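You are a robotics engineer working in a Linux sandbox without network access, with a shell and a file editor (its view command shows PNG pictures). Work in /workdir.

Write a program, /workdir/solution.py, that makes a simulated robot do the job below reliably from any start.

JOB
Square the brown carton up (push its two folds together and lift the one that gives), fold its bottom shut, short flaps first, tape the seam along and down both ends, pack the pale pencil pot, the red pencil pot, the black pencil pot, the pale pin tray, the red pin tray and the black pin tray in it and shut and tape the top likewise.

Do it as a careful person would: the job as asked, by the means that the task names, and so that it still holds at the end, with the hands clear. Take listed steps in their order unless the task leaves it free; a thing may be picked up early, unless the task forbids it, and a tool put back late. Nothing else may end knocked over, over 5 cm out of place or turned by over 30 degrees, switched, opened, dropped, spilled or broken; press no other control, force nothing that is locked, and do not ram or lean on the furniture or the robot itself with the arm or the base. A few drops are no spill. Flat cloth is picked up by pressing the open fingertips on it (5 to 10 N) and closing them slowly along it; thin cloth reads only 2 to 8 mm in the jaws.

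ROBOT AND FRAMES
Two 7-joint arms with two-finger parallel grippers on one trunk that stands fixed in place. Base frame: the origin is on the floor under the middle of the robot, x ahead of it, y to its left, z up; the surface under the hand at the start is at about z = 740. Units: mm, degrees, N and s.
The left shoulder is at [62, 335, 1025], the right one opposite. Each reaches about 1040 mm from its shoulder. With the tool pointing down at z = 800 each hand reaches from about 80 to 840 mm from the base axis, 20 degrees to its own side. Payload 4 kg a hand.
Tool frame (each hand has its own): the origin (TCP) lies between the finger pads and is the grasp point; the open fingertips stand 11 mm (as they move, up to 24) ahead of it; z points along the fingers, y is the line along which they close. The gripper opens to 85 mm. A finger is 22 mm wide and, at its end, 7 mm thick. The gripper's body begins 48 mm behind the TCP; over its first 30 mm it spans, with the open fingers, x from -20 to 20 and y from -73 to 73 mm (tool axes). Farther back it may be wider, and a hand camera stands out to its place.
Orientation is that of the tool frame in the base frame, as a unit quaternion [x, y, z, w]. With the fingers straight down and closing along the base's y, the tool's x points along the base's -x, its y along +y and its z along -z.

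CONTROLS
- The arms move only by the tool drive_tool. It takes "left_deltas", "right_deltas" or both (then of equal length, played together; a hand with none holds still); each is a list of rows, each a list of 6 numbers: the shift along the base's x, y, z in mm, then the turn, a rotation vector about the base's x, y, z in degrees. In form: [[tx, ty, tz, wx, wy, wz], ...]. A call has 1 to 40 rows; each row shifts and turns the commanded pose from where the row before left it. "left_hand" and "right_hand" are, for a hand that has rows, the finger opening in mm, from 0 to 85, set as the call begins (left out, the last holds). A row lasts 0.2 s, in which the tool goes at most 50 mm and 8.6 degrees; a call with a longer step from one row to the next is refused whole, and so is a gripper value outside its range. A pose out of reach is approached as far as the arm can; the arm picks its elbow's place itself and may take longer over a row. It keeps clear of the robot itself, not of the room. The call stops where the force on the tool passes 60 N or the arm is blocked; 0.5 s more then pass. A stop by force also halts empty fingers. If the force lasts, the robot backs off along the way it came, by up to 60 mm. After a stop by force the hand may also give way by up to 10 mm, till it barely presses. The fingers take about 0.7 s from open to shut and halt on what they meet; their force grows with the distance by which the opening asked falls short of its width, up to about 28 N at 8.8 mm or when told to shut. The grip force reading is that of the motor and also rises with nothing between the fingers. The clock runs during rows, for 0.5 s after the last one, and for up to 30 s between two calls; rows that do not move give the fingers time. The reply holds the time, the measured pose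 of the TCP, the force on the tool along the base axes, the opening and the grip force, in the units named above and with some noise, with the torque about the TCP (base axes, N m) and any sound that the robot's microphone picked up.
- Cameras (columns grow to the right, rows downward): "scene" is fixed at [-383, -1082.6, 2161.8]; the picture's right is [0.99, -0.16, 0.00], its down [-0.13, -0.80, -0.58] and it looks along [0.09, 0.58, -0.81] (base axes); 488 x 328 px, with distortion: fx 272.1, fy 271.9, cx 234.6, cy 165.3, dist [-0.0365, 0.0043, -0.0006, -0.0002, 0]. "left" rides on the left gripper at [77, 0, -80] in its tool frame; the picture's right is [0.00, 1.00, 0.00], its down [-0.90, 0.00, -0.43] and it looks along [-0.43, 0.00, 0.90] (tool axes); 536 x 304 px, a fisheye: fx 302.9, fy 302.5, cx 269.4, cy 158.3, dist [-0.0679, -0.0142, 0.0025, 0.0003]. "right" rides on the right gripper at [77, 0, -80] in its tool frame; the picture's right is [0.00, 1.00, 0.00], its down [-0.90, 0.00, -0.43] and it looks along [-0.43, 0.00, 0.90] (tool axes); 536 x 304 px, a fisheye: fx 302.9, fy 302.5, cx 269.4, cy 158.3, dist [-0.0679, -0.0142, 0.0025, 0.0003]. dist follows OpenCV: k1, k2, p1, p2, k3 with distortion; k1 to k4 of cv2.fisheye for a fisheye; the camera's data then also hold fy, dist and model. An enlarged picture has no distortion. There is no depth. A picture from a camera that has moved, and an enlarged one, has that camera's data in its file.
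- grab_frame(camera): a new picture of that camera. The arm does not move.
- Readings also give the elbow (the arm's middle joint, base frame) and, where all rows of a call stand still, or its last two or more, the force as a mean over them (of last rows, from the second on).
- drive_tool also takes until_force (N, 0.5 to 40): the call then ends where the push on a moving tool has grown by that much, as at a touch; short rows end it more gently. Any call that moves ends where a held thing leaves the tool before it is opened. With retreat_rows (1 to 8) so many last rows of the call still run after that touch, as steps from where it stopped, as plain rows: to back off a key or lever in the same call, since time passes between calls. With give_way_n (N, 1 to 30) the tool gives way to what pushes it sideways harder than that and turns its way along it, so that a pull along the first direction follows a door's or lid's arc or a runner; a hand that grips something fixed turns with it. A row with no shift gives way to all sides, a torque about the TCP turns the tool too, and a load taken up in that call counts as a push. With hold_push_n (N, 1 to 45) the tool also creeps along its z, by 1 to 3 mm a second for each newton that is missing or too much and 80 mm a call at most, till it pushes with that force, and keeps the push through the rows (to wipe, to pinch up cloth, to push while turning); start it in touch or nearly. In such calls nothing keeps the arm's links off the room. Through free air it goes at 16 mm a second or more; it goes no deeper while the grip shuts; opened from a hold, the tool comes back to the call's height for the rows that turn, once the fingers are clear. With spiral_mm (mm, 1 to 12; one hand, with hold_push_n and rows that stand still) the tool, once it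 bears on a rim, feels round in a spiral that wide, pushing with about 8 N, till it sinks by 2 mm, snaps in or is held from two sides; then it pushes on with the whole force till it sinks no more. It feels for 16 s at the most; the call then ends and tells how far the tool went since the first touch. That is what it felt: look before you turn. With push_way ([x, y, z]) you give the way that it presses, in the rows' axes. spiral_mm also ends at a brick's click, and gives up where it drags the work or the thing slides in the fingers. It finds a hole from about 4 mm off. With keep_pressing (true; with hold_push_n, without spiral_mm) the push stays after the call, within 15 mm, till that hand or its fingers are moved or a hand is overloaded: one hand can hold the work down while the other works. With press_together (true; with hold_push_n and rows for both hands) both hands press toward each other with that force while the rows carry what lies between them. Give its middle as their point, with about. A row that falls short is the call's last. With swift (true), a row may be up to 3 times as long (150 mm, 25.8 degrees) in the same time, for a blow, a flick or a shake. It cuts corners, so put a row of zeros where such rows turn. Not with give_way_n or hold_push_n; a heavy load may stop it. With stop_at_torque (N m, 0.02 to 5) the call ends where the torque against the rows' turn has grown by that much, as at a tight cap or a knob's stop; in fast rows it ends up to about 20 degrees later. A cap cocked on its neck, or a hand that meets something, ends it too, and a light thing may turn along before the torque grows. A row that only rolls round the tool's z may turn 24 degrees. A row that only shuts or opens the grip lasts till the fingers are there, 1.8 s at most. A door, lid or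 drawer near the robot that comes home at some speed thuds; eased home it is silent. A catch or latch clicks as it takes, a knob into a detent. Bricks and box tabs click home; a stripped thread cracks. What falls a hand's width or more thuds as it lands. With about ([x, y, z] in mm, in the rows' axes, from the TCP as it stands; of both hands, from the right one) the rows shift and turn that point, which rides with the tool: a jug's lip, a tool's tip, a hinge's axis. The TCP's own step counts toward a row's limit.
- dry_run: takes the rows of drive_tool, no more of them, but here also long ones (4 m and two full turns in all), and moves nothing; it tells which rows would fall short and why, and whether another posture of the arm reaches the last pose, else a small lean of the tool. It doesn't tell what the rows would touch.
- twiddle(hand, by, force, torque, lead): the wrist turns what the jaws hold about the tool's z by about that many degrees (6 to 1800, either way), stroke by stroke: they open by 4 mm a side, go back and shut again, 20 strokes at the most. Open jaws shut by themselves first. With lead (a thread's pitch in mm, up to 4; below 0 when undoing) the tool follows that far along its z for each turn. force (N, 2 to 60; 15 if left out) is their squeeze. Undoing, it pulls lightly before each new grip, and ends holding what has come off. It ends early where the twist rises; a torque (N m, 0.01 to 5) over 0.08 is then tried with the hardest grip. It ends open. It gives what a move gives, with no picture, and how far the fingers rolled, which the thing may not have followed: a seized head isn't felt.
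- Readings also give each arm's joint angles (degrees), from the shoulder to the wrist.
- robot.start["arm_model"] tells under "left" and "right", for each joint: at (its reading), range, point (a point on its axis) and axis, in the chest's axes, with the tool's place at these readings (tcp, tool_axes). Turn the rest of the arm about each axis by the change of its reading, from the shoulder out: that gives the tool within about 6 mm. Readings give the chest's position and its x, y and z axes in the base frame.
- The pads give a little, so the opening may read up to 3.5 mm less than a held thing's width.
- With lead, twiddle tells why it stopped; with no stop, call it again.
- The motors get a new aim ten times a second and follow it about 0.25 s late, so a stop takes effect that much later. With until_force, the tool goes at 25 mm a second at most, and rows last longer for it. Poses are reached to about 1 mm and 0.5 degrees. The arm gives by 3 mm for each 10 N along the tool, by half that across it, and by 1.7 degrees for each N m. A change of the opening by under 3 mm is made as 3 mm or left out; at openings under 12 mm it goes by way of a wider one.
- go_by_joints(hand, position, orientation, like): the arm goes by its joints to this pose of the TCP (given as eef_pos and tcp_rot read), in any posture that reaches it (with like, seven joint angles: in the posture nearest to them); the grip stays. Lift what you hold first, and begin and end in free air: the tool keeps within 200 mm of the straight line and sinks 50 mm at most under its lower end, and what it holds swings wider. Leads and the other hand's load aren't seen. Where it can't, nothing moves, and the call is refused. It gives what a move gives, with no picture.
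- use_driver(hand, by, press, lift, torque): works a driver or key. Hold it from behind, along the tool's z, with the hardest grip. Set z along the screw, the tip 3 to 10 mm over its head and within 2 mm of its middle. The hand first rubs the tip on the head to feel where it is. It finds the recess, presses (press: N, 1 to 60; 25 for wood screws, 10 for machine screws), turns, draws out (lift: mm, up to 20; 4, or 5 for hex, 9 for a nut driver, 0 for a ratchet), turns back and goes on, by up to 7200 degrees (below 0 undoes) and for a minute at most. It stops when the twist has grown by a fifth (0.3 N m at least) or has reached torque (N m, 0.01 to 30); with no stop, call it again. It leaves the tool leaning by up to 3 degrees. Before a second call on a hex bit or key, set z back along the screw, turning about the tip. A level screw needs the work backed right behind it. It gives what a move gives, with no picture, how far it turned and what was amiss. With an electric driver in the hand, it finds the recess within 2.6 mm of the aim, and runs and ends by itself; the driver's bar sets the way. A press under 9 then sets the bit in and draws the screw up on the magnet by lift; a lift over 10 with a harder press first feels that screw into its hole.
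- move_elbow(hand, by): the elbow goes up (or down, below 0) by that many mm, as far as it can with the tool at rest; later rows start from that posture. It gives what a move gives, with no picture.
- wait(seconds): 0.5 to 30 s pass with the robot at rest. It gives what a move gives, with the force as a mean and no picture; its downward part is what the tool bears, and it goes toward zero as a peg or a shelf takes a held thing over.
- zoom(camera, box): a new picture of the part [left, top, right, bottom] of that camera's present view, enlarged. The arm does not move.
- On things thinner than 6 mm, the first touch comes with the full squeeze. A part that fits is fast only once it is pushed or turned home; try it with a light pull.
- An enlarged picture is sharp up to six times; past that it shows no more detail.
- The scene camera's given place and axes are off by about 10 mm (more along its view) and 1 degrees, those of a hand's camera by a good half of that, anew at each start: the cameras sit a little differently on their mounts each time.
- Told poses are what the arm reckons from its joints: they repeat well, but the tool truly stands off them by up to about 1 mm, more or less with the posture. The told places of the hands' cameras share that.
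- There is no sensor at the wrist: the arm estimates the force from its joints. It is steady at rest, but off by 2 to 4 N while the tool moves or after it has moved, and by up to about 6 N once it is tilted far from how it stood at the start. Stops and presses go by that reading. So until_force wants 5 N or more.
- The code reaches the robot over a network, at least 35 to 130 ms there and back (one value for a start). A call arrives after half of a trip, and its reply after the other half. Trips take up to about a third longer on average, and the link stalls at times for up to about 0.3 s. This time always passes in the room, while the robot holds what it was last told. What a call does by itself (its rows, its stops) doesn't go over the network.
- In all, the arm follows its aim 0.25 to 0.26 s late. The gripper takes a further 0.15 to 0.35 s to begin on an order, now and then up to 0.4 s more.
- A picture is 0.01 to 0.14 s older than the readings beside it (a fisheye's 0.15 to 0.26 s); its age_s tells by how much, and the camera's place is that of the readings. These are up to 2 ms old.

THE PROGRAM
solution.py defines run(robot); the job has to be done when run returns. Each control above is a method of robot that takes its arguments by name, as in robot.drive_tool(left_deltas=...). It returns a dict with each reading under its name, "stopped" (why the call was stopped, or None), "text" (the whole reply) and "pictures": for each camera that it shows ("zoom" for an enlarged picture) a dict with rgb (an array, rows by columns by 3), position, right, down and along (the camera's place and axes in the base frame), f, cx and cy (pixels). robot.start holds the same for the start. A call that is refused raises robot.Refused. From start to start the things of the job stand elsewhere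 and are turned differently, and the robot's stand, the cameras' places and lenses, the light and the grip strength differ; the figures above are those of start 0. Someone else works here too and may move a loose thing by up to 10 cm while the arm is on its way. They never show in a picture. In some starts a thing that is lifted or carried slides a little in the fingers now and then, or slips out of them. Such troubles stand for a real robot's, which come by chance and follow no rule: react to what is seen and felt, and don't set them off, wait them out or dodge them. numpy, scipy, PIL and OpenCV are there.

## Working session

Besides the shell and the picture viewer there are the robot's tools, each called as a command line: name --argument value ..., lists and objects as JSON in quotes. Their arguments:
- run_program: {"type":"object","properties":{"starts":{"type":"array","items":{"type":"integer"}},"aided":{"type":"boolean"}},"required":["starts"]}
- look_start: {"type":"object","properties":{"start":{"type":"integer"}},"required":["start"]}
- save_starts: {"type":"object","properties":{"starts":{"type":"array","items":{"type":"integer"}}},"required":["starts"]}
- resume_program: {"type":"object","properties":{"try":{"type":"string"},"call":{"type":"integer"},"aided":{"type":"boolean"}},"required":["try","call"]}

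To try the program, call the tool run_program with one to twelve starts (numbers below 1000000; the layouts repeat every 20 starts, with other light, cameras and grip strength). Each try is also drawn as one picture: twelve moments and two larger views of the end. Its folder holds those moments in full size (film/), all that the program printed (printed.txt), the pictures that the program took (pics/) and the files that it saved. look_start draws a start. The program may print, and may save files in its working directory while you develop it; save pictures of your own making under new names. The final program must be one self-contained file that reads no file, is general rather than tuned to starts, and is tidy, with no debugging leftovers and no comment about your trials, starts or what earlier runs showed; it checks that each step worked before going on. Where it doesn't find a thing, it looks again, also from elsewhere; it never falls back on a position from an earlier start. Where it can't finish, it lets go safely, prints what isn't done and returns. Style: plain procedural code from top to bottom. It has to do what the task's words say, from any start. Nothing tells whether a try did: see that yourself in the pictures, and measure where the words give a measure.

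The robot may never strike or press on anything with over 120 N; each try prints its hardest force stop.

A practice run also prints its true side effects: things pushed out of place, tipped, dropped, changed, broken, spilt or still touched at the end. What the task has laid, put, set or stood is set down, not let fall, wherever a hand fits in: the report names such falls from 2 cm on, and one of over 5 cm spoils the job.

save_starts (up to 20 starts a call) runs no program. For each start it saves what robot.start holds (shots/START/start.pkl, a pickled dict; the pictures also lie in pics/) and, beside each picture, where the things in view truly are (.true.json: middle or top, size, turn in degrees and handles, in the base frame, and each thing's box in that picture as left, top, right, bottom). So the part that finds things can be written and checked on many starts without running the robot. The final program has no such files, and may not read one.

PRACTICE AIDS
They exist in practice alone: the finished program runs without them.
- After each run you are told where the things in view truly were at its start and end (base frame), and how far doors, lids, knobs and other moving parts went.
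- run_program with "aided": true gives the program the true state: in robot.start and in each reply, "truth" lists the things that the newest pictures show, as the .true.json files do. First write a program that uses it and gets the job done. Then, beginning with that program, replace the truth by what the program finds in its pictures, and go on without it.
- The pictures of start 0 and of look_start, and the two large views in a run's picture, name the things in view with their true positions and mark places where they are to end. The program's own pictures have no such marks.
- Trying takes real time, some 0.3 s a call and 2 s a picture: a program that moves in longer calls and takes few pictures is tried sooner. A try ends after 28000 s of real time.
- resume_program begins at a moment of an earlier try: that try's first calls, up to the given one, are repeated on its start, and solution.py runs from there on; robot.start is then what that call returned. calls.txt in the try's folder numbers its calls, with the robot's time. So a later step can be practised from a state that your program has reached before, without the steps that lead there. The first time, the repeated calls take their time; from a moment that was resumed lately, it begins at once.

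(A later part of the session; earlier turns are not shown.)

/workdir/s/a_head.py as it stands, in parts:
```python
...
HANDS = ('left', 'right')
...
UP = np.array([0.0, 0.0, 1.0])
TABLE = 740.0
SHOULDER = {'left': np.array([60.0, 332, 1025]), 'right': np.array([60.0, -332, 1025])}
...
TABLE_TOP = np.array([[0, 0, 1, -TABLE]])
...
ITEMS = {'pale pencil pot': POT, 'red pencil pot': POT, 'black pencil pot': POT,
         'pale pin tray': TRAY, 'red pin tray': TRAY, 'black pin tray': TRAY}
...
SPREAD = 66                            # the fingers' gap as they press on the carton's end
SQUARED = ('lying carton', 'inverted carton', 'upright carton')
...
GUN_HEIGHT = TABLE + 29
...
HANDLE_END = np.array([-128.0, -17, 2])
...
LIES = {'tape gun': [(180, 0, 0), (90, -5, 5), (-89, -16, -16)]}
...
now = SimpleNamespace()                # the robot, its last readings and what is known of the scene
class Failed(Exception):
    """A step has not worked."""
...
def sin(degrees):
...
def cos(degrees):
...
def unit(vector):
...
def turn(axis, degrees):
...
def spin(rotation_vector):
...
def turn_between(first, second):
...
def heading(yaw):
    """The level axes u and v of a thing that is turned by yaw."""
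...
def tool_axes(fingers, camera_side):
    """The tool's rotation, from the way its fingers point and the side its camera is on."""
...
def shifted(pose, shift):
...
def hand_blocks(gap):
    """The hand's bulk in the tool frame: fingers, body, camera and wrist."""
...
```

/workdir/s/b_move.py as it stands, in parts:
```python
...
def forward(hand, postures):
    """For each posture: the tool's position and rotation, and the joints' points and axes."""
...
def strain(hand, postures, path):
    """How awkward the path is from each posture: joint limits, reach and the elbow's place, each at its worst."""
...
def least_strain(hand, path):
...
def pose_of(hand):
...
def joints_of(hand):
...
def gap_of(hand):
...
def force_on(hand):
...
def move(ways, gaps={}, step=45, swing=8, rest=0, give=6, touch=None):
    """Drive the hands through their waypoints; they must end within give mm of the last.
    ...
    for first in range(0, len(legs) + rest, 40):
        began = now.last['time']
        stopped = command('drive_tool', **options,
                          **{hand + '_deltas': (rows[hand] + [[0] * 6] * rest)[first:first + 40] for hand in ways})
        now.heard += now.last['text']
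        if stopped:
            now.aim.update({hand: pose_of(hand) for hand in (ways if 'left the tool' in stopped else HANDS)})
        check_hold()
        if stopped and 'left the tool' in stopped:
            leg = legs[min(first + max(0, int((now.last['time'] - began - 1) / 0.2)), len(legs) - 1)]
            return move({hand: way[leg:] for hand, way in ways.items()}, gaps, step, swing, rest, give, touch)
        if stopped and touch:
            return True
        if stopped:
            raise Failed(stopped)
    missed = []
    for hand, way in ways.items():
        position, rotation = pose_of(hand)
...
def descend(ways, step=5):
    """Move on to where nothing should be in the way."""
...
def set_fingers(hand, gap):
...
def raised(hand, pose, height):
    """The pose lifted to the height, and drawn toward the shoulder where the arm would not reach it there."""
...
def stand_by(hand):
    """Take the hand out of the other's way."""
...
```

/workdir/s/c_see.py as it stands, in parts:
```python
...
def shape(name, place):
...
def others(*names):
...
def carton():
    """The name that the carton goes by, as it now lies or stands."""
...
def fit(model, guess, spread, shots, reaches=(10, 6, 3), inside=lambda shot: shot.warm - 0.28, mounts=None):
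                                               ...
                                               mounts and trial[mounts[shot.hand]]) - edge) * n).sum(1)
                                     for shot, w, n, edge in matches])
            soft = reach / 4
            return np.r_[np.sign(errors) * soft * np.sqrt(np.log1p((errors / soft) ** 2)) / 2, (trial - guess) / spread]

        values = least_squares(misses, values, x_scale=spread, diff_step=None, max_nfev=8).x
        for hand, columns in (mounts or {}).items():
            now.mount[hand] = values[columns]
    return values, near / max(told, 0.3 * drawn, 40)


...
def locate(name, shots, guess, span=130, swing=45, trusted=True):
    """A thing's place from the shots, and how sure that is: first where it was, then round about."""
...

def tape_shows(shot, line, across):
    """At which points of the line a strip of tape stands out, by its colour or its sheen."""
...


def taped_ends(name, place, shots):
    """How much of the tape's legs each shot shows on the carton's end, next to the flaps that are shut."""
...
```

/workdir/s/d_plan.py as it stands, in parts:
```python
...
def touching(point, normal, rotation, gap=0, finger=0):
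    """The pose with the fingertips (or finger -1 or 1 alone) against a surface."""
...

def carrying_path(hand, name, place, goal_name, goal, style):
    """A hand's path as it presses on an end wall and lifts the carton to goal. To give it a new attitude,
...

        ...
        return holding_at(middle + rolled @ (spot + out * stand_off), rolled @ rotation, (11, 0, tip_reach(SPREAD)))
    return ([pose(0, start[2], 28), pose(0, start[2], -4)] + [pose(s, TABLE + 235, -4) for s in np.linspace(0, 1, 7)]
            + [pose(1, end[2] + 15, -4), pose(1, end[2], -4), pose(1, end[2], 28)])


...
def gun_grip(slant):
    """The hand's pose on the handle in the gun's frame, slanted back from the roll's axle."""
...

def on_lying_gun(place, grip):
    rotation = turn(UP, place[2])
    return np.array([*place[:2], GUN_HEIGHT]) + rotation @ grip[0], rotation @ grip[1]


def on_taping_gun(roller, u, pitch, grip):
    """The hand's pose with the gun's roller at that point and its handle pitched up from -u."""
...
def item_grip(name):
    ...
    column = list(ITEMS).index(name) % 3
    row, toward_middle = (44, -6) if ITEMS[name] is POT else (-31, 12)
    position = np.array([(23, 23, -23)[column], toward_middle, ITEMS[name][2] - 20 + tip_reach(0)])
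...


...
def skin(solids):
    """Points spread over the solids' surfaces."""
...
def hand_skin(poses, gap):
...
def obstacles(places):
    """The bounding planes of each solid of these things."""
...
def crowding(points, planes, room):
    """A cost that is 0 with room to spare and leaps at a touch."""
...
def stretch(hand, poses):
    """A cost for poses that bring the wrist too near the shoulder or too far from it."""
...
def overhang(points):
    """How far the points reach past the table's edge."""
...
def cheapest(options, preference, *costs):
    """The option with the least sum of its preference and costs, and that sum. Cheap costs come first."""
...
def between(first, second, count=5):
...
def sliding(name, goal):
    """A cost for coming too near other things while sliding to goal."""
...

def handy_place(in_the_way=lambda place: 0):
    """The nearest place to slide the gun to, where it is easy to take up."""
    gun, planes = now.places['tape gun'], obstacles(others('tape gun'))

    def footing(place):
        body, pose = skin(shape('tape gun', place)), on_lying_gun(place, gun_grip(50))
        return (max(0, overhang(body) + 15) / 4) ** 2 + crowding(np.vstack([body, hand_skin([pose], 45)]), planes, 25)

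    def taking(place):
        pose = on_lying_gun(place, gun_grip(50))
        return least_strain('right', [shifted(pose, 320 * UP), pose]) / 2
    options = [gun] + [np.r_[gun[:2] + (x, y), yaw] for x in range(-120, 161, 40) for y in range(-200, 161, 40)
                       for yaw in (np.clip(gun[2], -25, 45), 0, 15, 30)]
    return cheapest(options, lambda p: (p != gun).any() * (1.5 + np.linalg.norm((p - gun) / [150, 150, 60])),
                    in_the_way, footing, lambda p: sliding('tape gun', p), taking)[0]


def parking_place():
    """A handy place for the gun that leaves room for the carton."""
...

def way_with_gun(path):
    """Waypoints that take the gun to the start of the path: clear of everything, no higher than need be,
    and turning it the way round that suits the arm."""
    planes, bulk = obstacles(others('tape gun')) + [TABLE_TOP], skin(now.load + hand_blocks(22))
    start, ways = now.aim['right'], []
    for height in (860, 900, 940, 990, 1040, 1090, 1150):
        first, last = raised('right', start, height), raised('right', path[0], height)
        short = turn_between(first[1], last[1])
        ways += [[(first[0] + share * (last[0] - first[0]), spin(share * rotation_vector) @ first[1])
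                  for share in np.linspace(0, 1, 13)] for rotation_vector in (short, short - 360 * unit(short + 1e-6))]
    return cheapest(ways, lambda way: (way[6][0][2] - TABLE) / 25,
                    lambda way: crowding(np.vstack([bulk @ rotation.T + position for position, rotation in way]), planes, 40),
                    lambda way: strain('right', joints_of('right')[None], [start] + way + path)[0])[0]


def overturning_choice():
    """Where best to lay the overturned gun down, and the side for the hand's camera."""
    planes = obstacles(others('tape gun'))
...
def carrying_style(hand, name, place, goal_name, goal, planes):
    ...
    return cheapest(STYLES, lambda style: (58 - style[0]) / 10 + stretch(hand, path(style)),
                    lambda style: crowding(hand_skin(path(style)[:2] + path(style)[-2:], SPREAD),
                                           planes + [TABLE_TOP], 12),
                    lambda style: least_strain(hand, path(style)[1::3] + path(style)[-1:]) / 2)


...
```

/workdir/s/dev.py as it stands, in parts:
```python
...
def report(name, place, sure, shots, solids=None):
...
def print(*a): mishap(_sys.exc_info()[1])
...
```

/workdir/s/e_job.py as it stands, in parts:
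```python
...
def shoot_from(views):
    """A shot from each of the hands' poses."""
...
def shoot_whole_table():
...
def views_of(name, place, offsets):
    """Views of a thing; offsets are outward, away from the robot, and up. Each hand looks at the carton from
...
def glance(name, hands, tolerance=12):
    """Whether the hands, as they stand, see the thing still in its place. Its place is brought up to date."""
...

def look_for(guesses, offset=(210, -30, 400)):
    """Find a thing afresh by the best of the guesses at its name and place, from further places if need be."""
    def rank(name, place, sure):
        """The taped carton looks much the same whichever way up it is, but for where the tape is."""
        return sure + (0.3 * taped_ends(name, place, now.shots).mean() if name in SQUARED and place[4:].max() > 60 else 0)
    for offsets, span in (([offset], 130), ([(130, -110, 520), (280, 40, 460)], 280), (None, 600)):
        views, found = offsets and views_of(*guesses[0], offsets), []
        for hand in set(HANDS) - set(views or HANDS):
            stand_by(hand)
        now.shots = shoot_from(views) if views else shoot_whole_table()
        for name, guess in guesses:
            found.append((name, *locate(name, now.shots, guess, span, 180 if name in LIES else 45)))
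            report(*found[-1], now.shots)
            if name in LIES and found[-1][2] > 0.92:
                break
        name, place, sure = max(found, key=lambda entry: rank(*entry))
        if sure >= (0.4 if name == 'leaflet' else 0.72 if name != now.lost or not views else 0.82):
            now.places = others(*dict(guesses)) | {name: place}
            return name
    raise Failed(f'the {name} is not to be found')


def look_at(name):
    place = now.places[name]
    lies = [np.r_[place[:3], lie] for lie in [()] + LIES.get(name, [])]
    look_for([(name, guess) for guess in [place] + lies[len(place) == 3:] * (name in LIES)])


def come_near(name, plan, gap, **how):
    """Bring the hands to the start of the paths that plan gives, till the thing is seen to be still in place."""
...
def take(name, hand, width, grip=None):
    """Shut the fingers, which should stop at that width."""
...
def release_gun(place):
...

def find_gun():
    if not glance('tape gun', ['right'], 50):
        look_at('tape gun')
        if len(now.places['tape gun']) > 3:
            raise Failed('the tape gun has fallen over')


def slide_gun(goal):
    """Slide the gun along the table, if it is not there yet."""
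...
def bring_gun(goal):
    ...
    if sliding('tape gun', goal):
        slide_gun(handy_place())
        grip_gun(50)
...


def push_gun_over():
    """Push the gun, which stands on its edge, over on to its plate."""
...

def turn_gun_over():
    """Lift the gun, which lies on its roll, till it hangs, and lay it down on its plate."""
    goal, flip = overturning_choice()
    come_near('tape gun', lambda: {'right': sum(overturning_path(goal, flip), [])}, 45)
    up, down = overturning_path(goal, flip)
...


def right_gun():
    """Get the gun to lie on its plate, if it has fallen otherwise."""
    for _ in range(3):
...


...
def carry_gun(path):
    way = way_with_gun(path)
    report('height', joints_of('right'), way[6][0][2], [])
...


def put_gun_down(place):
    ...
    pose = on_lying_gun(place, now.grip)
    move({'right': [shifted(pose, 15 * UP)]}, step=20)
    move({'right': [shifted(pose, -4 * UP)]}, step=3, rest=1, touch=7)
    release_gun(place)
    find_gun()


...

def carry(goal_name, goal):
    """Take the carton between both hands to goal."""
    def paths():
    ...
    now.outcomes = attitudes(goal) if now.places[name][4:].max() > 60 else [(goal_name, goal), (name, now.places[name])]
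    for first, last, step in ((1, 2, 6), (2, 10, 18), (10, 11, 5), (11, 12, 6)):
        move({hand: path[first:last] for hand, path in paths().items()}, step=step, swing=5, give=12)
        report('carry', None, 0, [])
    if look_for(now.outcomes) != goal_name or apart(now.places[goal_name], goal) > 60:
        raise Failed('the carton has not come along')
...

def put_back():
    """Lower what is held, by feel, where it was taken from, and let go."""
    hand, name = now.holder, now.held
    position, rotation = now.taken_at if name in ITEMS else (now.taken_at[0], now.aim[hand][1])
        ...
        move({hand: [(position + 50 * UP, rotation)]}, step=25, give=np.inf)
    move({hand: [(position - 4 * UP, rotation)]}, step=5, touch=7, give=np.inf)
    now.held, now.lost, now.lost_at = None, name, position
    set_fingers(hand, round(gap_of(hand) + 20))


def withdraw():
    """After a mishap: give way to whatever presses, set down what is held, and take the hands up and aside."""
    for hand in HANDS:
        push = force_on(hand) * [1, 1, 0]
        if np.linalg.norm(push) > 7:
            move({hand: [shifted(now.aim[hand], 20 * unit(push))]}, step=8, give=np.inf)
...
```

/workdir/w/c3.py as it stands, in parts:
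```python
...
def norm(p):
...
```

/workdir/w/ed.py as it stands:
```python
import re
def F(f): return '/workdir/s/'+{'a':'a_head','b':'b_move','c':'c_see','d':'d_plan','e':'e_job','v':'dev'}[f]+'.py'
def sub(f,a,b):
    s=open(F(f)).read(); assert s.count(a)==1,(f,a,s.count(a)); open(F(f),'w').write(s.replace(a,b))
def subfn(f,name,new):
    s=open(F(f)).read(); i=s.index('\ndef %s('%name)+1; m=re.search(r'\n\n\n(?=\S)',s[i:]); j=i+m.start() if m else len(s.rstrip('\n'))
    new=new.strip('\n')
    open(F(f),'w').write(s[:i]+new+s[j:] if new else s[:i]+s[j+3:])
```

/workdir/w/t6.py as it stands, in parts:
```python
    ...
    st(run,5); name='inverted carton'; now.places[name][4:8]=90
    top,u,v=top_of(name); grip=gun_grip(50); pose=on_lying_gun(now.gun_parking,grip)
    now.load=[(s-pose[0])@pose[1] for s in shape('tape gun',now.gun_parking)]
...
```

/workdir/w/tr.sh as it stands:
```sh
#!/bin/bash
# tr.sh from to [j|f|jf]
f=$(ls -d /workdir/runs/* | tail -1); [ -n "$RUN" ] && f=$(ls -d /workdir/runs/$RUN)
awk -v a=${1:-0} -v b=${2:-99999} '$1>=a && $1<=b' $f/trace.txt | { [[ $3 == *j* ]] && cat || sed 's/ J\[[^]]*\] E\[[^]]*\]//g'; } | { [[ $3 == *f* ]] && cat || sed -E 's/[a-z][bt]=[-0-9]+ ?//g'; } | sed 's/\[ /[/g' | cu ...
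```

```bash
cd /workdir; RUN=074_start17 w/tr.sh 425 443 j; grep -A6 "^!! 442" runs/074_start17/log.txt | cut -c1-150; RUN=074_start17 w/tr.sh 530 560 j; grep -B9 "^!! 560" runs/074_start17/log.txt | cut -c1-170
```

```text
425.7 go_by_joints:3 R[415 -496 1090] F[5 2 2] g85 J[-84 42 -26 103 125 -94 45] E[83 -606 1342] |lw=89 [343 -345 869] y-83 t90
427.2 come_near:4 L[380 -180 1001] F[-2 -2 1] g66 J[66 24 21 124 42 -36 -4] E[136 177 1409] R[416 -496 1001] F[4 3 4] g66 J[-82 52 -23 104 129 -87 54] E[99 -659 1284] |lw=89 [343 -345 869] y-83 t90
433.9 carry:12 L[380 -178 872] F[-2 0 1] g66 J[65 45 22 128 28 -59 9] E[191 62 1322] R[413 -496 871] F[5 2 1] g66 J[-80 69 -19 100 132 -81 65] E[121 -716 1180] |lw=89 [343 -345 869] y-83 t90
435.7 carry:15 L[382 -206 869] F[-4 8 2] g68 J[67 45 21 124 27 -54 6] E[183 55 1319] R[410 -470 872] F[6 -8 2] g66 J[-81 68 -21 106 131 -76 68] E[115 -716 1183] |lw=89 [343 -343 869] y-84 t90
442.3 carry:15 L[446 -128 1001] F[-8 6 3] g69 J[20 40 -3 112 77 -67 -95] E[315 243 1348] R[574 -361 1004] F[6 -8 3] g67 J[-25 60 -21 36 162 -118 -58] E[387 -492 1235] |lw=89 [508 -243 1056] y-62 t179
!! 442 stand_upright:1466>carry:1451>move:305 the left hand did not get where it should right hand out of reach, approached as far as the arm can: row
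  479 inverted carton [ 509 -186  -81    0   90   90   93   91    2    7    7    1] 0.55 err [-54.2 -18.2  45.5] fb=90 ft=0 lt=1 rt=1 bt=1 lw=89
  479 lying carton [ 488 -177  -80    1    5    2    0    0   90   90   90   90] 0.23 err [-74.9  -9.8  -0.5] fb=90 ft=0 lt=1 rt=1 bt=1 lw=89
  479 upright carton [ 516 -174  -81    0    2    8    1    0   90   90   90   90] 0.77 err [-46.7  -6.5 -33.5] fb=90 ft=0 lt=1 rt=1 bt=1 lw=89
  479 lying carton [ 482 -181  -81   -1   85   85   95   94   -1    1   -1   -1] 0.74 err [-80.8 -13.7  -0.5] fb=90 ft=0 lt=1 rt=1 bt=1 lw=89
  479 inverted carton [ 521 -176  -81    0   90   90   91   90    0    2   -3   -1] 0.71 err [-42.3  -8.1  45.5] fb=90 ft=0 lt=1 rt=1 bt=1 lw=89
  507 inverted carton [ 517 -178  -81    0   78   87   92   93   -1    2    0    1] 0.62 err [-45.7 -10.   45.5] fb=90 lb=90 ft=0 lt=1 rt=1 lw=89
536.7 carry:12 L[468 -23 795] F[-1 -1 0] g66 J[0 57 -35 130 13 -41 68] E[413 333 1255] R[521 -336 796] F[2 1 3] g66 J[-57 65 -44 98 -15 44 152] E[261 -653 1204] |lw=89 [562 -166 905] y-81 t180
538.5 carry:15 L[475 -50 795] F[-4 7 0] g67 J[5 57 -34 127 9 -41 68] E[411 305 1256] R[518 -311 796] F[3 -5 0] g67 J[-56 65 -45 102 -16 39 151] E[265 -649 1207] |lw=89 [565 -167 905] y-81 t180
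545.6 carry:15 L[392 -160 808] F[-5 6 -1] g68 J[58 49 -12 122 -37 -50 48] E[232 64 1302] R[523 -387 812] F[6 -4 3] g68 J[-52 70 -44 75 -3 74 154] E[297 -644 1175] |lw=89 [517 -236 917] y-61 t177
547.0 carry:15 L[392 -160 795] F[-6 4 1] g69 J[58 51 -12 122 -36 -52 47] E[237 54 1289] R[523 -387 797] F[3 -5 2] g68 J[-52 71 -43 75 -3 73 155] E[300 -646 1165] |lw=89 [512 -241 906] y-61 t180
548.8 carry:15 L[378 -135 795] F[-2 -1 0] g66 J[58 51 -13 128 -34 -56 44] E[238 56 1290] R[537 -410 796] F[1 3 1] g66 J[-51 73 -43 68 -2 79 155] E[309 -645 1151] |lw=89 [513 -240 905] y-61 t180
551.2 shoot_from:2 L[378 -135 1089] F[-2 -1 0] g66 J[59 9 -9 112 -110 -26 126] E[99 274 1440] R[538 -410 1091] F[3 1 0] g66 J[-50 52 -50 52 -12 106 137] E[268 -588 1285] |lw=89 [513 -240 905] y-61 t180
555.9 go_by_joints:3 R[505 -431 1106] F[4 2 0] g66 J[-38 24 -3 76 -34 93 61] E[194 -440 1408] |lw=89 [513 -240 905] y-61 t180
559.5 shoot_from:2 L[344 -152 1107] F[-1 0 -2] g85 J[73 20 -6 83 -141 -65 52] E[107 195 1420] R[505 -431 1106] F[3 1 2] g85 J[-38 24 -3 76 -34 93 61] E[194 -440 1408] |lw=89 [513 -240 905] y-61 t180
  530 upright carton [ 520 -176  -81    0    3    8   -1    8   90   90   90   89] 0.91 err [-42.9  -8.5 -33.5] lb=90 fb=90 lt=1 rt=1 ft=0 bt=1 lw=89
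  538 carry  0.00 F [-4.   6.7  0.4] [ 3.2 -4.8 -0.3]
  546 carry  0.00 F [-5.1  5.5 -0.7] [ 6.1 -4.4  2.7]
  547 carry  0.00 F [-6.2  3.7  1.1] [ 3.1 -4.8  1.9]
  549 carry  0.00 F [-1.6 -1.1 -0.5] [0.9 3.1 0.7]
  560 lying carton [ 514 -240  -60   -1    0    2   -8   -1   90   90   90   90] 0.94 err [ 0.6  0.9 -0.5] fb=90 lb=90 ft=0 rt=2 lt=1 lw=89
  560 upright carton [ 479 -262  -60    0    6   11   -2    0   90   90   90   90] 0.97 err [-34.2 -20.8 -33.5] fb=90 lb=90 ft=0 rt=2 lt=1 lw=89
  560 lying carton [ 442 -279  -61   -1   90   90   91   92    1   -1    0    0] 0.41 err [-71.1 -38.4  -0.5] fb=90 lb=90 ft=0 rt=2 lt=1 lw=89
  560 inverted carton [ 476 -264  -60    1   90   90   90   90    0    1    0    0] 0.63 err [-37.5 -22.7  45.5] fb=90 lb=90 ft=0 rt=2 lt=1 lw=89
!! 560 stand_upright:1467>carry:1454 the carton has not come along
```

```bash
cd /workdir; grep -E "\b(600\.1|601\.3)\b" runs/074_start3/calls.txt | cut -c1-700;  grep -E "\b442\.3\b" runs/074_start17/calls.txt | cut -c1-900; grep -E "^4|^7|^1[01]" runs/074_start4/printed.txt | cut -c1-100; grep -B4 -A8 "^!! 753" runs/074_start4/log.txt | cut -c1-150;  grep -A32 "^14 fold" runs/074_start4/log.txt | cut -c1-170
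```

```text
205 600.1 s drive_tool
206 601.3 s drive_tool
156 442.3 s drive_tool
753 pack:1709>shift_item:1668 something is in the way of the fingers
1098 fold_flaps:1525 the flaps have sprung open
1160 fold_flaps:1525 the flaps have sprung open
  729 put  -0.50 F [0.6 1.2 0.7] [-1.5 -3.2  4. ]
9 pack the red pencil pot t 735.1
  749 red pencil pot [542.  390.5   0.4] 1.00 err [ 1.   1.5 -0.6]
  750 red pencil pot [541.5 390.4   0.4] 1.00 err [ 0.5  1.4 -0.6]
!! 753 pack:1709>shift_item:1668 something is in the way of the fingers
  774 upright carton [ 383 -318  -90   -1    1    2  -13  -16   90   90   90   90] 0.96 err [0.6 1.2 0. ] lb=90 lt=0 rt=0 bt=-15 ft=-18 lw=88
  784 red pencil pot [542.1 390.5   0.5] 1.00 err [ 1.1  1.5 -0.5]
  786 red pencil pot [542.4 390.2   0.5] 1.00 err [ 1.4  1.2 -0.5]
  803 put  0.10 F [-1.6 -0.1  0.7] [-1.7 -1.6  1.8]
  821 red pencil pot [420.4  -0.9   0.7] 1.00 err [ 0.4  0.1 -0.3]
  823 red pencil pot [420.1  -1.    0.8] 1.00 err [ 0.1  0.  -0.2]
  834 upright carton [ 381 -319  -90   -1    1    1  -13  -15   90   90   90   90] 0.88 err [-0.5  0.1  0. ] fb=90 ft=-18 rt=0 bt=-15 lt=0 lw=88
  845 put  -0.50 F [-1.3  0.2 -1.4] [-1.2 -1.8  1.5]
14 fold its top shut t 1042.6
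  1050 upright carton [ 383 -319  -90   -1    1    2  -13  -18   90   90   90   90] 0.93 err [ 0.7 -0.3  0. ] rb=90 rt=0 lt=0 ft=-18 bt=-15 lw=88
  1078 fold  0.00 F [0.4 3.1 7.9] [ 1.4 -1.9  5.3]
  1091 fold  0.00 F [0.7 2.4 7.6] [-6.3 -2.2 18.3]
  1098 upright carton [ 383 -319  -91   -1   88   88   51   45   90   90   90   90] 0.98 err [1.2 0.3 0. ] lb=90 rb=90 bt=52 lt=88 rt=88 ft=46 lw=88
  1098 upright carton [ 383 -319  -91   -1   88   88   51   -5   90   90   90   90] 0.78 err [1.  0.3 0. ] lb=90 rb=90 bt=52 lt=88 rt=88 ft=46 lw=88
  1098 upright carton [ 383 -319  -91   -1   40   49   50   -5   90   90   90   90] 0.74 err [1.2 0.2 0. ] lb=90 rb=90 bt=52 lt=88 rt=88 ft=46 lw=88
!! 1098 fold_flaps:1525 the flaps have sprung open
  1122 upright carton [ 383 -319  -91   -1   40   52   51    5   90   90   90   90] 0.78 err [1.  0.3 0. ] rb=90 lb=90 bt=52 rt=88 lt=88 ft=46 lw=88
  1122 upright carton [ 383 -319  -91   -1   40   50   50   -4   90   90   90   90] 0.78 err [1.  0.3 0. ] rb=90 lb=90 bt=52 rt=88 lt=88 ft=46 lw=88
  1122 upright carton [ 383 -319  -91   -1   88   88   51   -4   90   90   90   90] 0.78 err [1.  0.3 0. ] rb=90 lb=90 bt=52 rt=88 lt=88 ft=46 lw=88
  1122 upright carton [ 383 -319  -91   -1   88   88   51   45   90   90   90   90] 0.98 err [1.2 0.4 0. ] rb=90 lb=90 bt=52 rt=88 lt=88 ft=46 lw=88
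  1129 upright carton [ 383 -319  -90   -1   49   53   51   45   90   90   90   90] 0.89 err [ 1.4 -0.1  0. ] lb=90 rt=88 ft=46 lt=88 bt=52 lw=88
  1143 fold  0.00 F [-2.   3.9  9.6] [-1.7 -1.9  1. ]
  1153 fold  0.00 F [-1.5  3.   8.8] [-7.9 -1.9 21.6]
  1160 upright carton [ 383 -319  -91   -1   88   88   51   48   90   90   90   90] 0.98 err [1.1 0.4 0. ] rb=90 lb=90 bt=52 rt=88 lt=88 ft=49 lw=88
  1160 upright carton [ 383 -319  -91   -1   88   88   51   17   90   90   90   90] 0.94 err [1.1 0.4 0. ] rb=90 lb=90 bt=52 rt=88 lt=88 ft=49 lw=88
  1160 upright carton [ 383 -319  -91   -1   40   58   51   17   90   90   90   90] 0.89 err [1.  0.2 0. ] rb=90 lb=90 bt=52 rt=88 lt=88 ft=49 lw=88
!! 1160 fold_flaps:1525 the flaps have sprung open
  1183 upright carton [ 383 -319  -91   -1   40   60   51   17   90   90   90   90] 0.89 err [1.1 0.2 0. ] lb=90 rb=90 bt=52 lt=88 rt=88 ft=49 lw=88
  1183 upright carton [ 383 -319  -91   -1   43   56   51   17   90   90   90   90] 0.89 err [1.1 0.3 0. ] lb=90 rb=90 bt=52 lt=88 rt=88 ft=49 lw=88
  1183 upright carton [ 383 -319  -91   -1   88   88   51   17   90   90   90   90] 0.94 err [1.1 0.3 0. ] lb=90 rb=90 bt=52 lt=88 rt=88 ft=49 lw=88
  1183 upright carton [ 383 -319  -91   -1   88   88   51   48   90   90   90   90] 0.98 err [1.2 0.3 0. ] lb=90 rb=90 bt=52 lt=88 rt=88 ft=49 lw=88
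  1189 upright carton [ 383 -319  -91   -1   50   59   51   49   90   90   90   90] 0.91 err [ 1.2 -0.1  0. ] lb=90 rt=88 ft=49 lt=88 bt=52 lw=88
  1203 fold  0.00 F [-0.9  4.4 11.4] [-0.5 -0.4  0.9]
  1213 fold  0.00 F [-0.2  3.3 10.6] [-7.  -1.8 22. ]
  1220 upright carton [ 382 -319  -91   -1   88   88   51   50   90   90   90   90] 0.98 err [1.1 0.9 0. ] rb=90 lb=90 bt=52 rt=88 lt=88 ft=51 lw=88
  1220 upright carton [ 382 -319  -91   -1   88   88   51   17   90   90   90   90] 0.92 err [1.1 0.8 0. ] rb=90 lb=90 bt=52 rt=88 lt=88 ft=51 lw=88
  1220 upright carton [ 382 -319  -91   -1   65   59   51   17   90   90   90   90] 0.90 err [1.1 0.7 0. ] rb=90 lb=90 bt=52 rt=88 lt=88 ft=51 lw=88
15 tape its top t 1219.5
  1235 tape gun [ 522.6 -537.9   13.9] 0.93 err [ 0.6  1.1 -0.1]
  1237 tape gun [ 522.7 -538.    14.2] 0.96 err [0.7 1.  0.2]
  1243 height [  86  -66  132  126 -137   10 -137] 990.00 
```

```bash
cd /workdir; RUN=074_start4 w/tr.sh 745 754 j | cut -c1-250; RUN=074_start4 w/tr.sh 784 792 j | cut -c1-200; for s in 1 3; do grep -B3 -A7 "fingers missed" runs/074_start$s/log.txt | cut -c1-130; done;  grep -A12 "slipped" runs/074_start12/log.txt | cut -c1-130; RUN=074_start12 w/tr.sh 765 774 | cut -c1-200
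```

```text
748.7 come_near:4 L[519 397 913] F[0 0 0] g24 J[6 29 22 95 -12 58 -70] E[267 314 1391] |[464 -318 790] y-91 t90
750.3 shift_item:13 L[518 397 865] F[0 0 1] g24 J[4 33 19 99 -14 50 -69] E[290 319 1377] |[464 -318 790] y-91 t90
753.0 shift_item:16 L[519 398 834] F[-1 1 1] g24 J[4 36 18 101 -15 45 -68] E[308 321 1365] R[340 -700 1100] F[0 -2 0] g15 J[-43 21 15 72 -5 88 57] E[165 -437 1418] |[464 -318 790] y-91 t90 STOP stopped in row 9 (left hand): the force on the tool chan
784.5 come_near:4 L[519 397 914] F[-2 1 0] g24 J[-21 30 -19 94 11 58 -92] E[252 410 1390] |[464 -318 790] y-91 t90
786.2 shift_item:13 L[519 396 866] F[-1 1 0] g24 J[-21 34 -19 98 14 50 -95] E[276 419 1375] |[464 -318 790] y-91 t90
789.4 shift_item:16 L[519 397 814] F[-1 1 -1] g24 J[-19 39 -17 101 16 43 -96] E[306 422 1354] |[464 -318 790] y-91 t90
792.0 take:3 L[519 397 814] F[-1 1 0] g6 J[-19 39 -17 101 16 43 -96] E[306 422 1354] |[464 -318 790] y-91 t90
10 pack the black pencil pot t 675.2
  692 black pencil pot [535.  115.1  39.7] 1.00 err [ 1.  -0.9 -0.3]
  693 black pencil pot [531.9 112.7  40.4] 1.00 err [40.9 37.7  3.4]
!! 701 pack:1709>shift_item:1669>take:1244 the fingers missed the black pencil pot
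  728 upright carton [ 485 -339  -79    0    1    2  -15  -15   90   90   90   90] 0.98 err [0.6 0.  0. ] rb=90 rt=-0 lt=0 bt=-16 
  748 black pencil pot [557.8  18.9   5.6] 0.39 err [ 91.8 -32.1 -31.4]
  766 black pencil pot [467.4  51.8 -52.9] 0.72 err [1.4 0.8 0.1]
  766 black pencil pot [ 472.5   52.7 -143.    -0.    90.    -0. ] 0.55 err [6.5 1.7 0. ]
  781 black pencil pot [466.1  51.1 -52.7] 1.00 err [0.1 0.1 0.3]
  782 black pencil pot [467.3  51.4 -52.7] 0.98 err [1.3 0.4 0.3]
  794 upright carton [ 485 -342  -80    0    0    2  -15  -14   90   90   90   90] 0.98 err [ 0.9 -3.4  0. ] rb=90 ft=-17 rt=-0 bt
9 pack the red pencil pot t 815.4
  820 red pencil pot [382.4 102.5  12.4] 1.00 err [-0.6 -0.5  0.4]
  822 red pencil pot [383.3 102.3  12.7] 1.00 err [ 0.3 -0.7  0.7]
!! 830 pack:1709>shift_item:1669>take:1244 the fingers missed the red pencil pot
  853 upright carton [ 437 -319  -80   -1    1    3  -13  -16   90   90   90   90] 0.96 err [0.9 0.9 0. ] rt=1 lt=-0 bt=-14 ft=-18
  867 red pencil pot [336.9 217.1 -37.9] 0.45 err [-95.1 159.1  39.1]
  880 red pencil pot [ 433.1   59.4 -167. ] 0.75 err [1.1 1.4 0. ]
  880 red pencil pot [433.2  63.2 -76.4  -0.   90.   -0. ] 0.57 err [1.2 5.2 0.6]
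  891 red pencil pot [ 431.7   58.8 -167.1] 1.00 err [-0.3  0.8 -0.1]
  893 red pencil pot [ 431.9   58.6 -167. ] 1.00 err [-0.1  0.6 -0. ]
  904 upright carton [ 435 -322  -80   -1    0    4  -13  -14   90   90   90   90] 0.89 err [-0.6 -2.4  0. ] fb=90 ft=-18 rt=1 bt=
!! 773 pack:1709>shift_item:1670>move:290>check_hold:262 the black pencil pot has slipped out of the fingers
  802 upright carton [ 472 -338  -79   -1    2    1  -19  -11   90   90   90   90] 0.97 err [-0.3 -1.3  0. ] lt=0 rt=-0 bt=-20 ft=
  810 black pencil pot [611.8 105.  175.2] 0.72 err [-1.2 -1.   0.2]
  810 black pencil pot [621.1 104.5 175.4  -0.   90.   -0. ] 0.60 err [ 8.1 -1.5  0.4]
  816 black pencil pot [612.2 105.2  -4.4] 1.00 err [-0.8 -0.8  0.6]
  828 black pencil pot [613.8 104.7  -5.3] 1.00 err [ 0.8 -1.3 -0.3]
  829 black pencil pot [613.4 103.8  -3.8] 0.98 err [ 0.4 -2.2  1.2]
  841 upright carton [ 473 -342  -79   -1    0    2  -20  -12   90   90   90   90] 0.98 err [ 1.4 -4.9  0. ] rb=90 ft=-13 rt=-0 bt
  853 put  -0.90 F [-0.4 -1.3 -2.2] [0.2 2.1 3.3]
11 pack the pale pin tray t 859.3
  866 pale pin tray [282.6  18.5   6.8] 1.00 err [ 0.6 -0.5 -0.2]
  868 pale pin tray [282.5  18.2   6.8] 1.00 err [ 0.5 -0.8 -0.2]
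  879 upright carton [ 472 -336  -78   -1    1    0  -20  -13   90   90   90   90] 0.96  lb=90 bb=90 lt=0 bt=-20 ft=-13 rt=-0 lw=8
765.1 shift_item:13 R[608 102 866] F[-2 1 0] g24 |lw=89 [553 -321 790] y-79 t90
768.3 shift_item:16 R[608 102 814] F[-1 1 2] g24 |lw=89 [553 -321 790] y-79 t90
770.8 take:3 R[608 102 815] F[-1 1 2] g6 |lw=89 [553 -321 790] y-79 t90
772.7 shift_item:22 L[340 701 1100] F[0 -2 -2] g85 R[567 61 900] F[-2 3 0] g0 |lw=89 [553 -321 790] y-79 t90 [613 106 775] y85 t0 STOP stopped in row 7 (right hand): the held thing left the tool;
```

```bash
cd /workdir; ls runs/074_start12/ | grep -E "black_pencil" | tr '\n' ' '; python3 - <<'EOF'
import cv2,glob,numpy as np
f=sorted(glob.glob('/workdir/runs/074_start12/v*black_pencil_pot.png'))
a=cv2.imread(f[2]); g=sorted(glob.glob('/workdir/runs/074_start1/v*black_pencil_pot.png')); b=cv2.imread(g[3]); print(a.shape,b.shape,f[2],g[3])
cv2.imwrite('w/m.png',np.hstack([a,b]))
EOF
```

```text
v044_black_pencil_pot.png v045_black_pencil_pot.png v047_black_pencil_pot.png v048_black_pencil_pot.png v049_black_pencil_pot.png v050_black_pencil_pot.png v051_black_pencil_pot.png (304, 536, 3) (304, 536, 3) /workdir/runs/074_start12/v047_black_pencil_pot.png /workdir/runs/074_start1/v045_black_pencil_pot.png
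```

View /workdir/w/m.png

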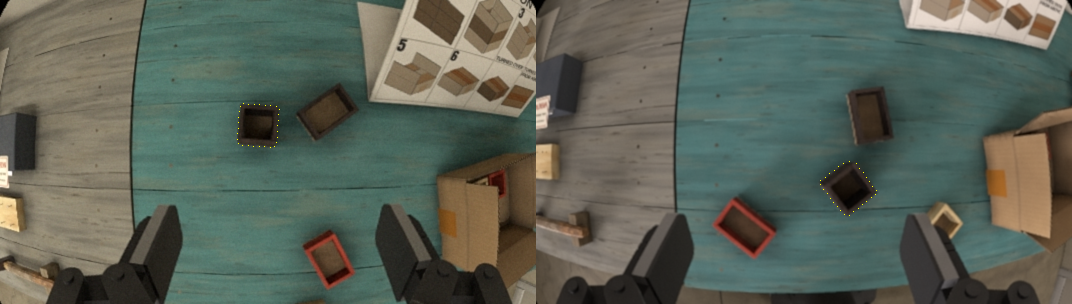

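```bash
cd /workdir/w; cat > e22.py <<'EOF'
from ed import *
sub('c','max(told, 0.3 * drawn, 40)','max(told, 0.3 * drawn, 27)')
sub('c','''def tape_shows(shot, line, across):''','''def in_room_of(thing, name, place):
    """The place, shifted and turned so that its shape takes up the same room as the thing."""
    def middle(name, place):
        corners = np.vstack(shape(name, np.r_[0, 0, 0, place[3:]]))
        return turn(UP, thing[1][2]) @ (corners.min(0) + corners.max(0)) / 2
    return np.r_[thing[1][:2] + (middle(*thing) - middle(name, place))[:2], thing[1][2], place[3:]]


def tape_shows(shot, line, across):''')
subfn('e','look_for','''
def look_for(guesses, offset=(210, -30, 400)):
    """Find a thing afresh by the best of the guesses at its name and place, from further places if need be."""
    def rank(name, place, sure):
        """The taped carton looks much the same whichever way up it is, but for where the tape is."""
        return sure + (0.3 * taped_ends(name, place, now.shots).mean() if tumbled and place[4:].max() > 60 else 0)
    tumbled = len(set(SQUARED) & set(dict(guesses))) > 1
    for offsets, span in (([offset], 130), ([(130, -110, 520), (280, 40, 460)], 280), (None, 600)):
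        views, found = offsets and views_of(*guesses[0], offsets), []
        for hand in set(HANDS) - set(views or HANDS):
            stand_by(hand)
        now.shots = shoot_from(views) if views else shoot_whole_table()
        for name, guess in guesses:
            found.append((name, *locate(name, now.shots, guess, span, 180 if name in LIES else 45)))
            report(*found[-1], now.shots)
            if name in LIES and found[-1][2] > 0.92:
                break
        if tumbled:
            best = max(found, key=lambda entry: entry[2])[:2]
            found += [(name, *locate(name, now.shots, in_room_of(best, name, guess), 20, 6)) for name, guess in guesses]
        name, place, sure = max(found, key=lambda entry: rank(*entry))
        report(name, place, sure, [])
        if sure >= (0.4 if name == 'leaflet' else 0.72 if name != now.lost or not views else 0.82):
            now.places = others(*dict(guesses)) | {name: place}
            return name
    raise Failed(f'the {name} is not to be found')
''')
# carrying
sub('d','''def carrying_path(hand, name, place, goal_name, goal, style):''','''def carrying_height(place, goal_name, goal):
    """How high the carton's middle has to go for it to roll, and to pass over what is in its way."""
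    corners = np.vstack([solid for thing in others(carton(), 'leaflet').items() for solid in shape(*thing)])
    in_the_way = any((np.abs((corners - [x, y, 0]) @ turn(UP, yaw))[:, :2] < [135, 175]).all(1).any()
                     for x, y, yaw in between(place[:3], goal[:3]))
    return TABLE + (125 if goal_name == 'upright carton' else 180) + 55 * in_the_way


def carrying_path(hand, name, place, goal_name, goal, style):''')
sub('d','''    return ([pose(0, start[2], 28), pose(0, start[2], -4)] + [pose(s, TABLE + 235, -4) for s in np.linspace(0, 1, 7)]
''','''    top = carrying_height(place, goal_name, goal)
    return ([pose(0, start[2], 28), pose(0, start[2], -4)] + [pose(share, top, -4) for share in np.linspace(0, 1, 7)]
''')
sub('d','''lambda style: crowding(hand_skin(path(style)[:2] + path(style)[-2:], SPREAD),
                                           planes + [TABLE_TOP], 12),''','''lambda style: crowding(hand_skin(path(style), SPREAD), planes + [TABLE_TOP], 12),''')
sub('e','''    for first, last, step in ((1, 2, 6), (2, 10, 18), (10, 11, 5), (11, 12, 6)):
        move({hand: path[first:last] for hand, path in paths().items()}, step=step, swing=5, give=12)
        report('carry', None, 0, [])
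''','''    pressed, *legs, released = [{hand: [path[i]] for hand, path in paths().items()} for i in range(1, 12)]
    free = squeeze()
    move(pressed, step=6, rest=2, give=12)
    for leg in legs:
        report('carry', None, squeeze() - free, [])
        if squeeze() - free < 2.5:
            raise Failed('the carton is not fast between the hands')
        move(leg, step=5 if leg is legs[-1] else 18, swing=5, give=np.inf)
    move(released, step=6, give=12)
''')
sub('e','''def carry(goal_name, goal):''','''def squeeze():
    """The force with which the hands press on what is between them."""
    return (force_on('left') - force_on('right')) @ unit(now.aim['left'][0] - now.aim['right'][0]) / 2


def carry(goal_name, goal):''')
sub('b','''        if stopped and 'left the tool' in stopped:
''','''        if stopped and 'left the tool' in stopped:
''')
sub('d',"(44, -6) if ITEMS","(44, -4.5) if ITEMS")
# gun
subfn('d','on_lying_gun','''
def on_lying_gun(place, grip):
    """The hand's pose on the gun as it lies on its plate or, overturned, on its roll."""
    rotation, mirror = turn(UP, place[2]), [1, -1 if len(place) > 3 else 1, 1]
    return np.array([*place[:2], GUN_HEIGHT]) + rotation @ (grip[0] * mirror), rotation @ grip[1]
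''')
subfn('d','overturning_path','''
def overturning_path(place, roll):
    """The hand's path as it lifts the overturned gun by the end of its handle till it hangs in line with the
    fingers, rolls it half a turn and lays it down again, its nose first."""
    def about_nose(pose, angle, rise=0):
        return shifted(pose, 282 * (heading(place[2])[0] * (1 - cos(angle)) + UP * sin(angle)) + rise * UP)
    picks = [on_lying_gun(place, (HANDLE_END, gun_grip(42)[1] @ turn(UP, roll * share))) for share in np.linspace(0, 1, 5)]
    return ([shifted(picks[0], 100 * UP)] + [about_nose(picks[0], angle) for angle in (0, 15, 30, 45)]
            + [about_nose(pose, 50, 60) for pose in picks] + [about_nose(picks[-1], angle) for angle in range(55, -1, -5)])


def pulling_path(place, shift):
    """The hand's path as two outstretched fingertips drag the gun by the top of its roll."""
    roll = shape('tape gun', place)[0]
    spot = np.r_[roll.mean(0)[:2], roll[:, 2].max()]
    pose = touching(spot, UP, tool_axes(unit((spot - SHOULDER['right']) * [1, 1, 0]) - UP, UP), 45)
    return [shifted(pose, share * shift + rise * UP) for share, rise in ((0, 100), (0, 15), (0, -7), (1, -7), (1, 60))]
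''')
subfn('d','overturning_choice','''
def gun_stretch(place):
    """The cost of reaching for the gun from above."""
    return stretch('right', [shifted(on_lying_gun(place, gun_grip(0)), 110 * UP)])


def pulling_shift():
    """The least shift that brings the gun well within reach."""
    def goal(shift):
        return np.r_[place[:2] + shift[:2], place[2:]]
    place = now.places['tape gun']
    return cheapest([length * heading(yaw)[0] for length in (80, 120, 160, 200) for yaw in range(90, 241, 15)],
                    lambda shift: np.linalg.norm(shift) / 40 + gun_stretch(goal(0.6 * shift)),
                    lambda shift: sliding('tape gun', goal(shift)))[0]
''')
subfn('d','handy_place','''
def handy_place(in_the_way=lambda place: 0):
    """The nearest place to slide the gun to, where it is easy to take up or, if overturned, to turn over."""
    gun, planes = now.places['tape gun'], obstacles(others('tape gun'))

    def path(place):
        pose = on_lying_gun(place, gun_grip(50))
        return overturning_path(place, 180)[1::4] if len(place) > 3 else [shifted(pose, 320 * UP), pose]

    def footing(place):
        body = skin(shape('tape gun', place))
        return ((max(0, overhang(body) + 25) / 4) ** 2 + stretch('right', path(place))
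                + crowding(np.vstack([body, hand_skin(path(place)[1:], 45)]), planes, 25))
    options = [gun] + [np.r_[gun[:2] + (x, y), yaw, gun[3:]] for x in range(-160, 161, 40) for y in range(-200, 161, 40)
                       for yaw in (np.clip(gun[2], -25, 45), 0, 15, 30)]
    return cheapest(options, lambda p: (p != gun).any() * (1.5 + np.linalg.norm((p - gun)[:3] / [150, 150, 60])),
                    in_the_way, footing, lambda p: sliding('tape gun', p), lambda p: least_strain('right', path(p)) / 2)[0]
''')
subfn('d','way_with_gun','''
def way_with_gun(path):
    """Waypoints that take the gun to the start of the path: clear of everything, no higher than need be,
    and turning it the way round that keeps the last joint in its range."""
    planes, bulk = obstacles(others('tape gun')) + [TABLE_TOP], skin(now.load + hand_blocks(22))
    start, present, ways = now.aim['right'], joints_of('right'), []
    short, last_axis = turn_between(start[1], path[0][1]), forward('right', present[None])[3][0, 6]
    rotation_vector = min(short, short - 360 * unit(short + 1e-6),
                          key=lambda way: abs(present[6] + way @ last_axis + 65) + np.linalg.norm(way) / 2)
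    for height in (860, 900, 940, 990, 1040, 1090, 1150):
        first, last = raised('right', start, height)[0], raised('right', path[0], height)[0]
        ways.append([(first + share * (last - first), spin(share * rotation_vector) @ start[1])
                     for share in np.linspace(0, 1, 13)])
    return cheapest(ways, lambda way: (way[6][0][2] - TABLE) / 25,
                    lambda way: crowding(np.vstack([bulk @ rotation.T + position for position, rotation in way]), planes, 40),
                    lambda way: strain('right', present[None], [start] + way + path)[0] / 2)[0]
''')
subfn('e','find_gun','''
def find_gun():
    expected = now.places['tape gun']
    if not glance('tape gun', ['right'], 50):
        look_at('tape gun')
        if len(now.places['tape gun']) != len(expected):
            raise Failed('the tape gun has fallen over')
''')
subfn('e','turn_gun_over','''
def pull_gun_near():
    shift = pulling_shift()
    come_near('tape gun', lambda: {'right': pulling_path(now.places['tape gun'], shift)}, 45)
    path = pulling_path(now.places['tape gun'], shift)
    descend({'right': path[1:2]}, 10)
    move({'right': path[2:]}, step=6, give=20)
    now.places['tape gun'] = np.r_[now.places['tape gun'][:2] + shift[:2], now.places['tape gun'][2:]]


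def turn_gun_over():
    slide_gun(handy_place())
    roll = min((-180, 180), key=lambda roll: least_strain('right', overturning_path(now.places['tape gun'], roll)))
    come_near('tape gun', lambda: {'right': overturning_path(now.places['tape gun'], roll)}, 45)
    path = overturning_path(now.places['tape gun'], roll)
    descend({'right': path[1:2]})
    take('tape gun', 'right', (16, 27))
    move({'right': path[2:-12]}, step=15, swing=7, give=15)
    move({'right': path[-12:]}, step=10, rest=1, give=15)
    release_gun(now.places['tape gun'][:3])
''')
subfn('e','right_gun','''
def recover_gun():
    """Get the gun to lie on its plate and within reach, if it has fallen otherwise."""
    for _ in range(5):
        place = now.places['tape gun']
        if len(place) == 3 and not gun_stretch(place):
            return
        stand_by('left')
        if len(place) > 3 and place[3] < 135:
            push_gun_over()
        elif gun_stretch(place):
            pull_gun_near()
        else:
            turn_gun_over()
        look_at('tape gun')
    raise Failed('the tape gun does not come to lie on its plate within reach')
''')
sub('e','    right_gun()\n','    recover_gun()\n')
sub('e','''    move({'right': [shifted(pose, 15 * UP)]}, step=20)
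    move({'right': [shifted(pose, -4 * UP)]}, step=3, rest=1, touch=7)
''','''    move({'right': [shifted(pose, -8 * UP)]}, step=5, rest=1, touch=7, give=15)
''')
sub('e','''    move({hand: [(position - 4 * UP, rotation)]}, step=5, touch=7, give=np.inf)
''','''    move({hand: [(position - 12 * UP, rotation)]}, step=5, touch=7, give=20)
''')
EOF
python3 e22.py; python3 lint.py; cat > t7.py <<'EOF'
from ld import *
def st(run,k):
    t,s=open(f'/workdir/runs/{run}/state{k:02d}.txt').read().split('\n'); now.__dict__.update(pickle.loads(zlib.decompress(base64.b64decode(s))))
for s in (0,1,3,6,10,17,18,19,4,12,15,9):
    run='074_start%d'%s
    st(run,2); old=now.gun_parking; st(run,1); t=time.time(); p=parking_place(); print(s,now.gun_home.round(),old.round(),p.round(),round(gun_stretch(now.gun_home),1),round(overhang(skin(shape('tape gun',p)))),round(time.time()-t,1),end=' | ')
    st(run,5); now.places['tape gun']=np.r_[530,-620,78,180,0,0]; t=time.time(); g=handy_place(); print(g[:3].round(),[round(least_strain('right',overturning_path(g,r)),1) for r in (-180,180)],round(time.time()-t,1),end=' | ')
    now.places['tape gun']=np.r_[644,-692,93.]; sh=pulling_shift(); print(sh.round(),round(least_strain('right',pulling_path(now.places['tape gun'],sh)),1))
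EOF
python3 t7.py
```

```text
undefined set()
unused ['run'] []
long [(232, 126), (1006, 126), (1196, 126), (1642, 126)] 1857
0 [ 448. -703.   24.] [ 488. -703.   24.] [ 488. -703.   24.] 0.0 -105 2.0 | [ 530 -620   45] [np.float64(0.7), np.float64(0.7)] 2.7 | [-69.  40.   0.] 0.7
1 [ 546. -651.   35.] [ 586. -651.   30.] [ 586. -651.   30.] 0.0 -131 2.5 | [ 530 -620   45] [np.float64(0.7), np.float64(0.7)] 3.1 | [-69.  40.   0.] 0.7
3 [ 392. -569.   10.] [ 392. -609.   15.] [ 392. -609.   15.] 0.0 -51 0.8 | [ 530 -620   45] [np.float64(0.7), np.float64(0.7)] 2.4 | [-69.  40.   0.] 0.7
6 [ 575. -554.   18.] [ 575. -554.   18.] [ 575. -554.   18.] 0.0 -89 0.1 | [ 530 -620   45] [np.float64(0.7), np.float64(0.7)] 3.0 | [-69.  40.   0.] 0.7
10 [ 561. -507.    0.] [ 561. -547.   15.] [ 561. -547.   15.] 0.0 -115 2.2 | [ 530 -580   45] [np.float64(0.7), np.float64(0.7)] 2.8 | [-69.  40.   0.] 0.7
17 [ 477. -527.   18.] [ 477. -567.   18.] [ 477. -567.   18.] 0.0 -90 0.7 | [ 530 -620   45] [np.float64(0.7), np.float64(0.7)] 4.1 | [-69.  40.   0.] 0.7
18 [ 617. -676.  -17.] [ 617. -676.  -17.] [ 617. -676.  -17.] 0.0 -146 0.1 | [ 530 -620   45] [np.float64(0.7), np.float64(0.7)] 3.5 | [-69.  40.   0.] 0.7
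19 [ 475. -717.   -1.] [ 475. -717.   -1.] [ 475. -717.   -1.] 0.0 -77 0.1 | [ 530 -620   45] [np.float64(0.7), np.float64(0.7)] 4.8 | [-69.  40.   0.] 0.7
4 [ 524. -500.   -1.] [ 524. -540.   15.] [ 524. -540.   15.] 0.0 -121 2.5 | [ 570 -580   45] [np.float64(0.7), np.float64(0.7)] 2.0 | [-69.  40.   0.] 0.7
12 [ 442. -623.   10.] [ 442. -663.   10.] [ 442. -663.   10.] 0.0 -49 0.9 | [ 530 -620   45] [np.float64(0.7), np.float64(0.7)] 2.3 | [-69.  40.   0.] 0.7
15 [ 461. -630.   17.] [ 461. -670.    0.] [ 461. -670.    0.] 0.0 -64 1.7 | [ 530 -620   45] [np.float64(0.7), np.float64(0.7)] 3.8 | [-69.  40.   0.] 0.7
9 [ 482. -404.   14.] [ 482. -564.   15.] [ 482. -564.   15.] 0.0 -42 3.2 | [ 530 -580   45] [np.float64(0.7), np.float64(0.7)] 2.1 | [-69.  40.   0.] 0.7
```

```bash
cd /workdir/w; cat > e23.py <<'EOF'
from ed import *
sub('e','''    for hand in HANDS:
        push = force_on(hand) * [1, 1, 0]
''','''    if now.held == 'tape gun' and now.aim['right'][0][2] < GUN_HEIGHT + 10:
        let_go()
    for hand in HANDS:
        push = force_on(hand) * [1, 1, 0]
''')
sub('e','''    now.held, now.lost, now.lost_at = None, name, position
    set_fingers(hand, round(gap_of(hand) + 20))
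''','''    let_go()
''')
sub('e','''def put_back():
    """Lower what is held, by feel, where it was taken from, and let go."""
''','''def let_go():
    """Let go of what is held, which then has to be looked for."""
    now.lost, now.held, now.lost_at = now.held, None, pose_of(now.holder)[0]
    set_fingers(now.holder, round(gap_of(now.holder) + 20))


def put_back():
    """Lower what is held, by feel, where it was taken from."""
''')
EOF
python3 e23.py; python3 lint.py; cd ..; grep -E " (1284\.1|1265\.0) " runs/074_start6/calls.txt; tail -2 runs/074_start18/calls.txt; FIRST=16 PATCH="name='upright carton'; now.outcomes=[(name,with_flaps(name,90,90,90,90))]; now.lost='tape gun'; now.lost_at=np.array([530.,-590,800]); look_again()" python3 w/mk.py 18 074_start6 15 | tail -1
```

```text
undefined set()
unused ['run'] []
long [(232, 126), (1006, 126), (1196, 126), (1642, 126)] 1864
459 1265.0 s drive_tool
461 1284.1 s drive_tool
169 468.1 s go_by_joints
170 470.3 s drive_tool
404 1110.2 s grab_frame
```

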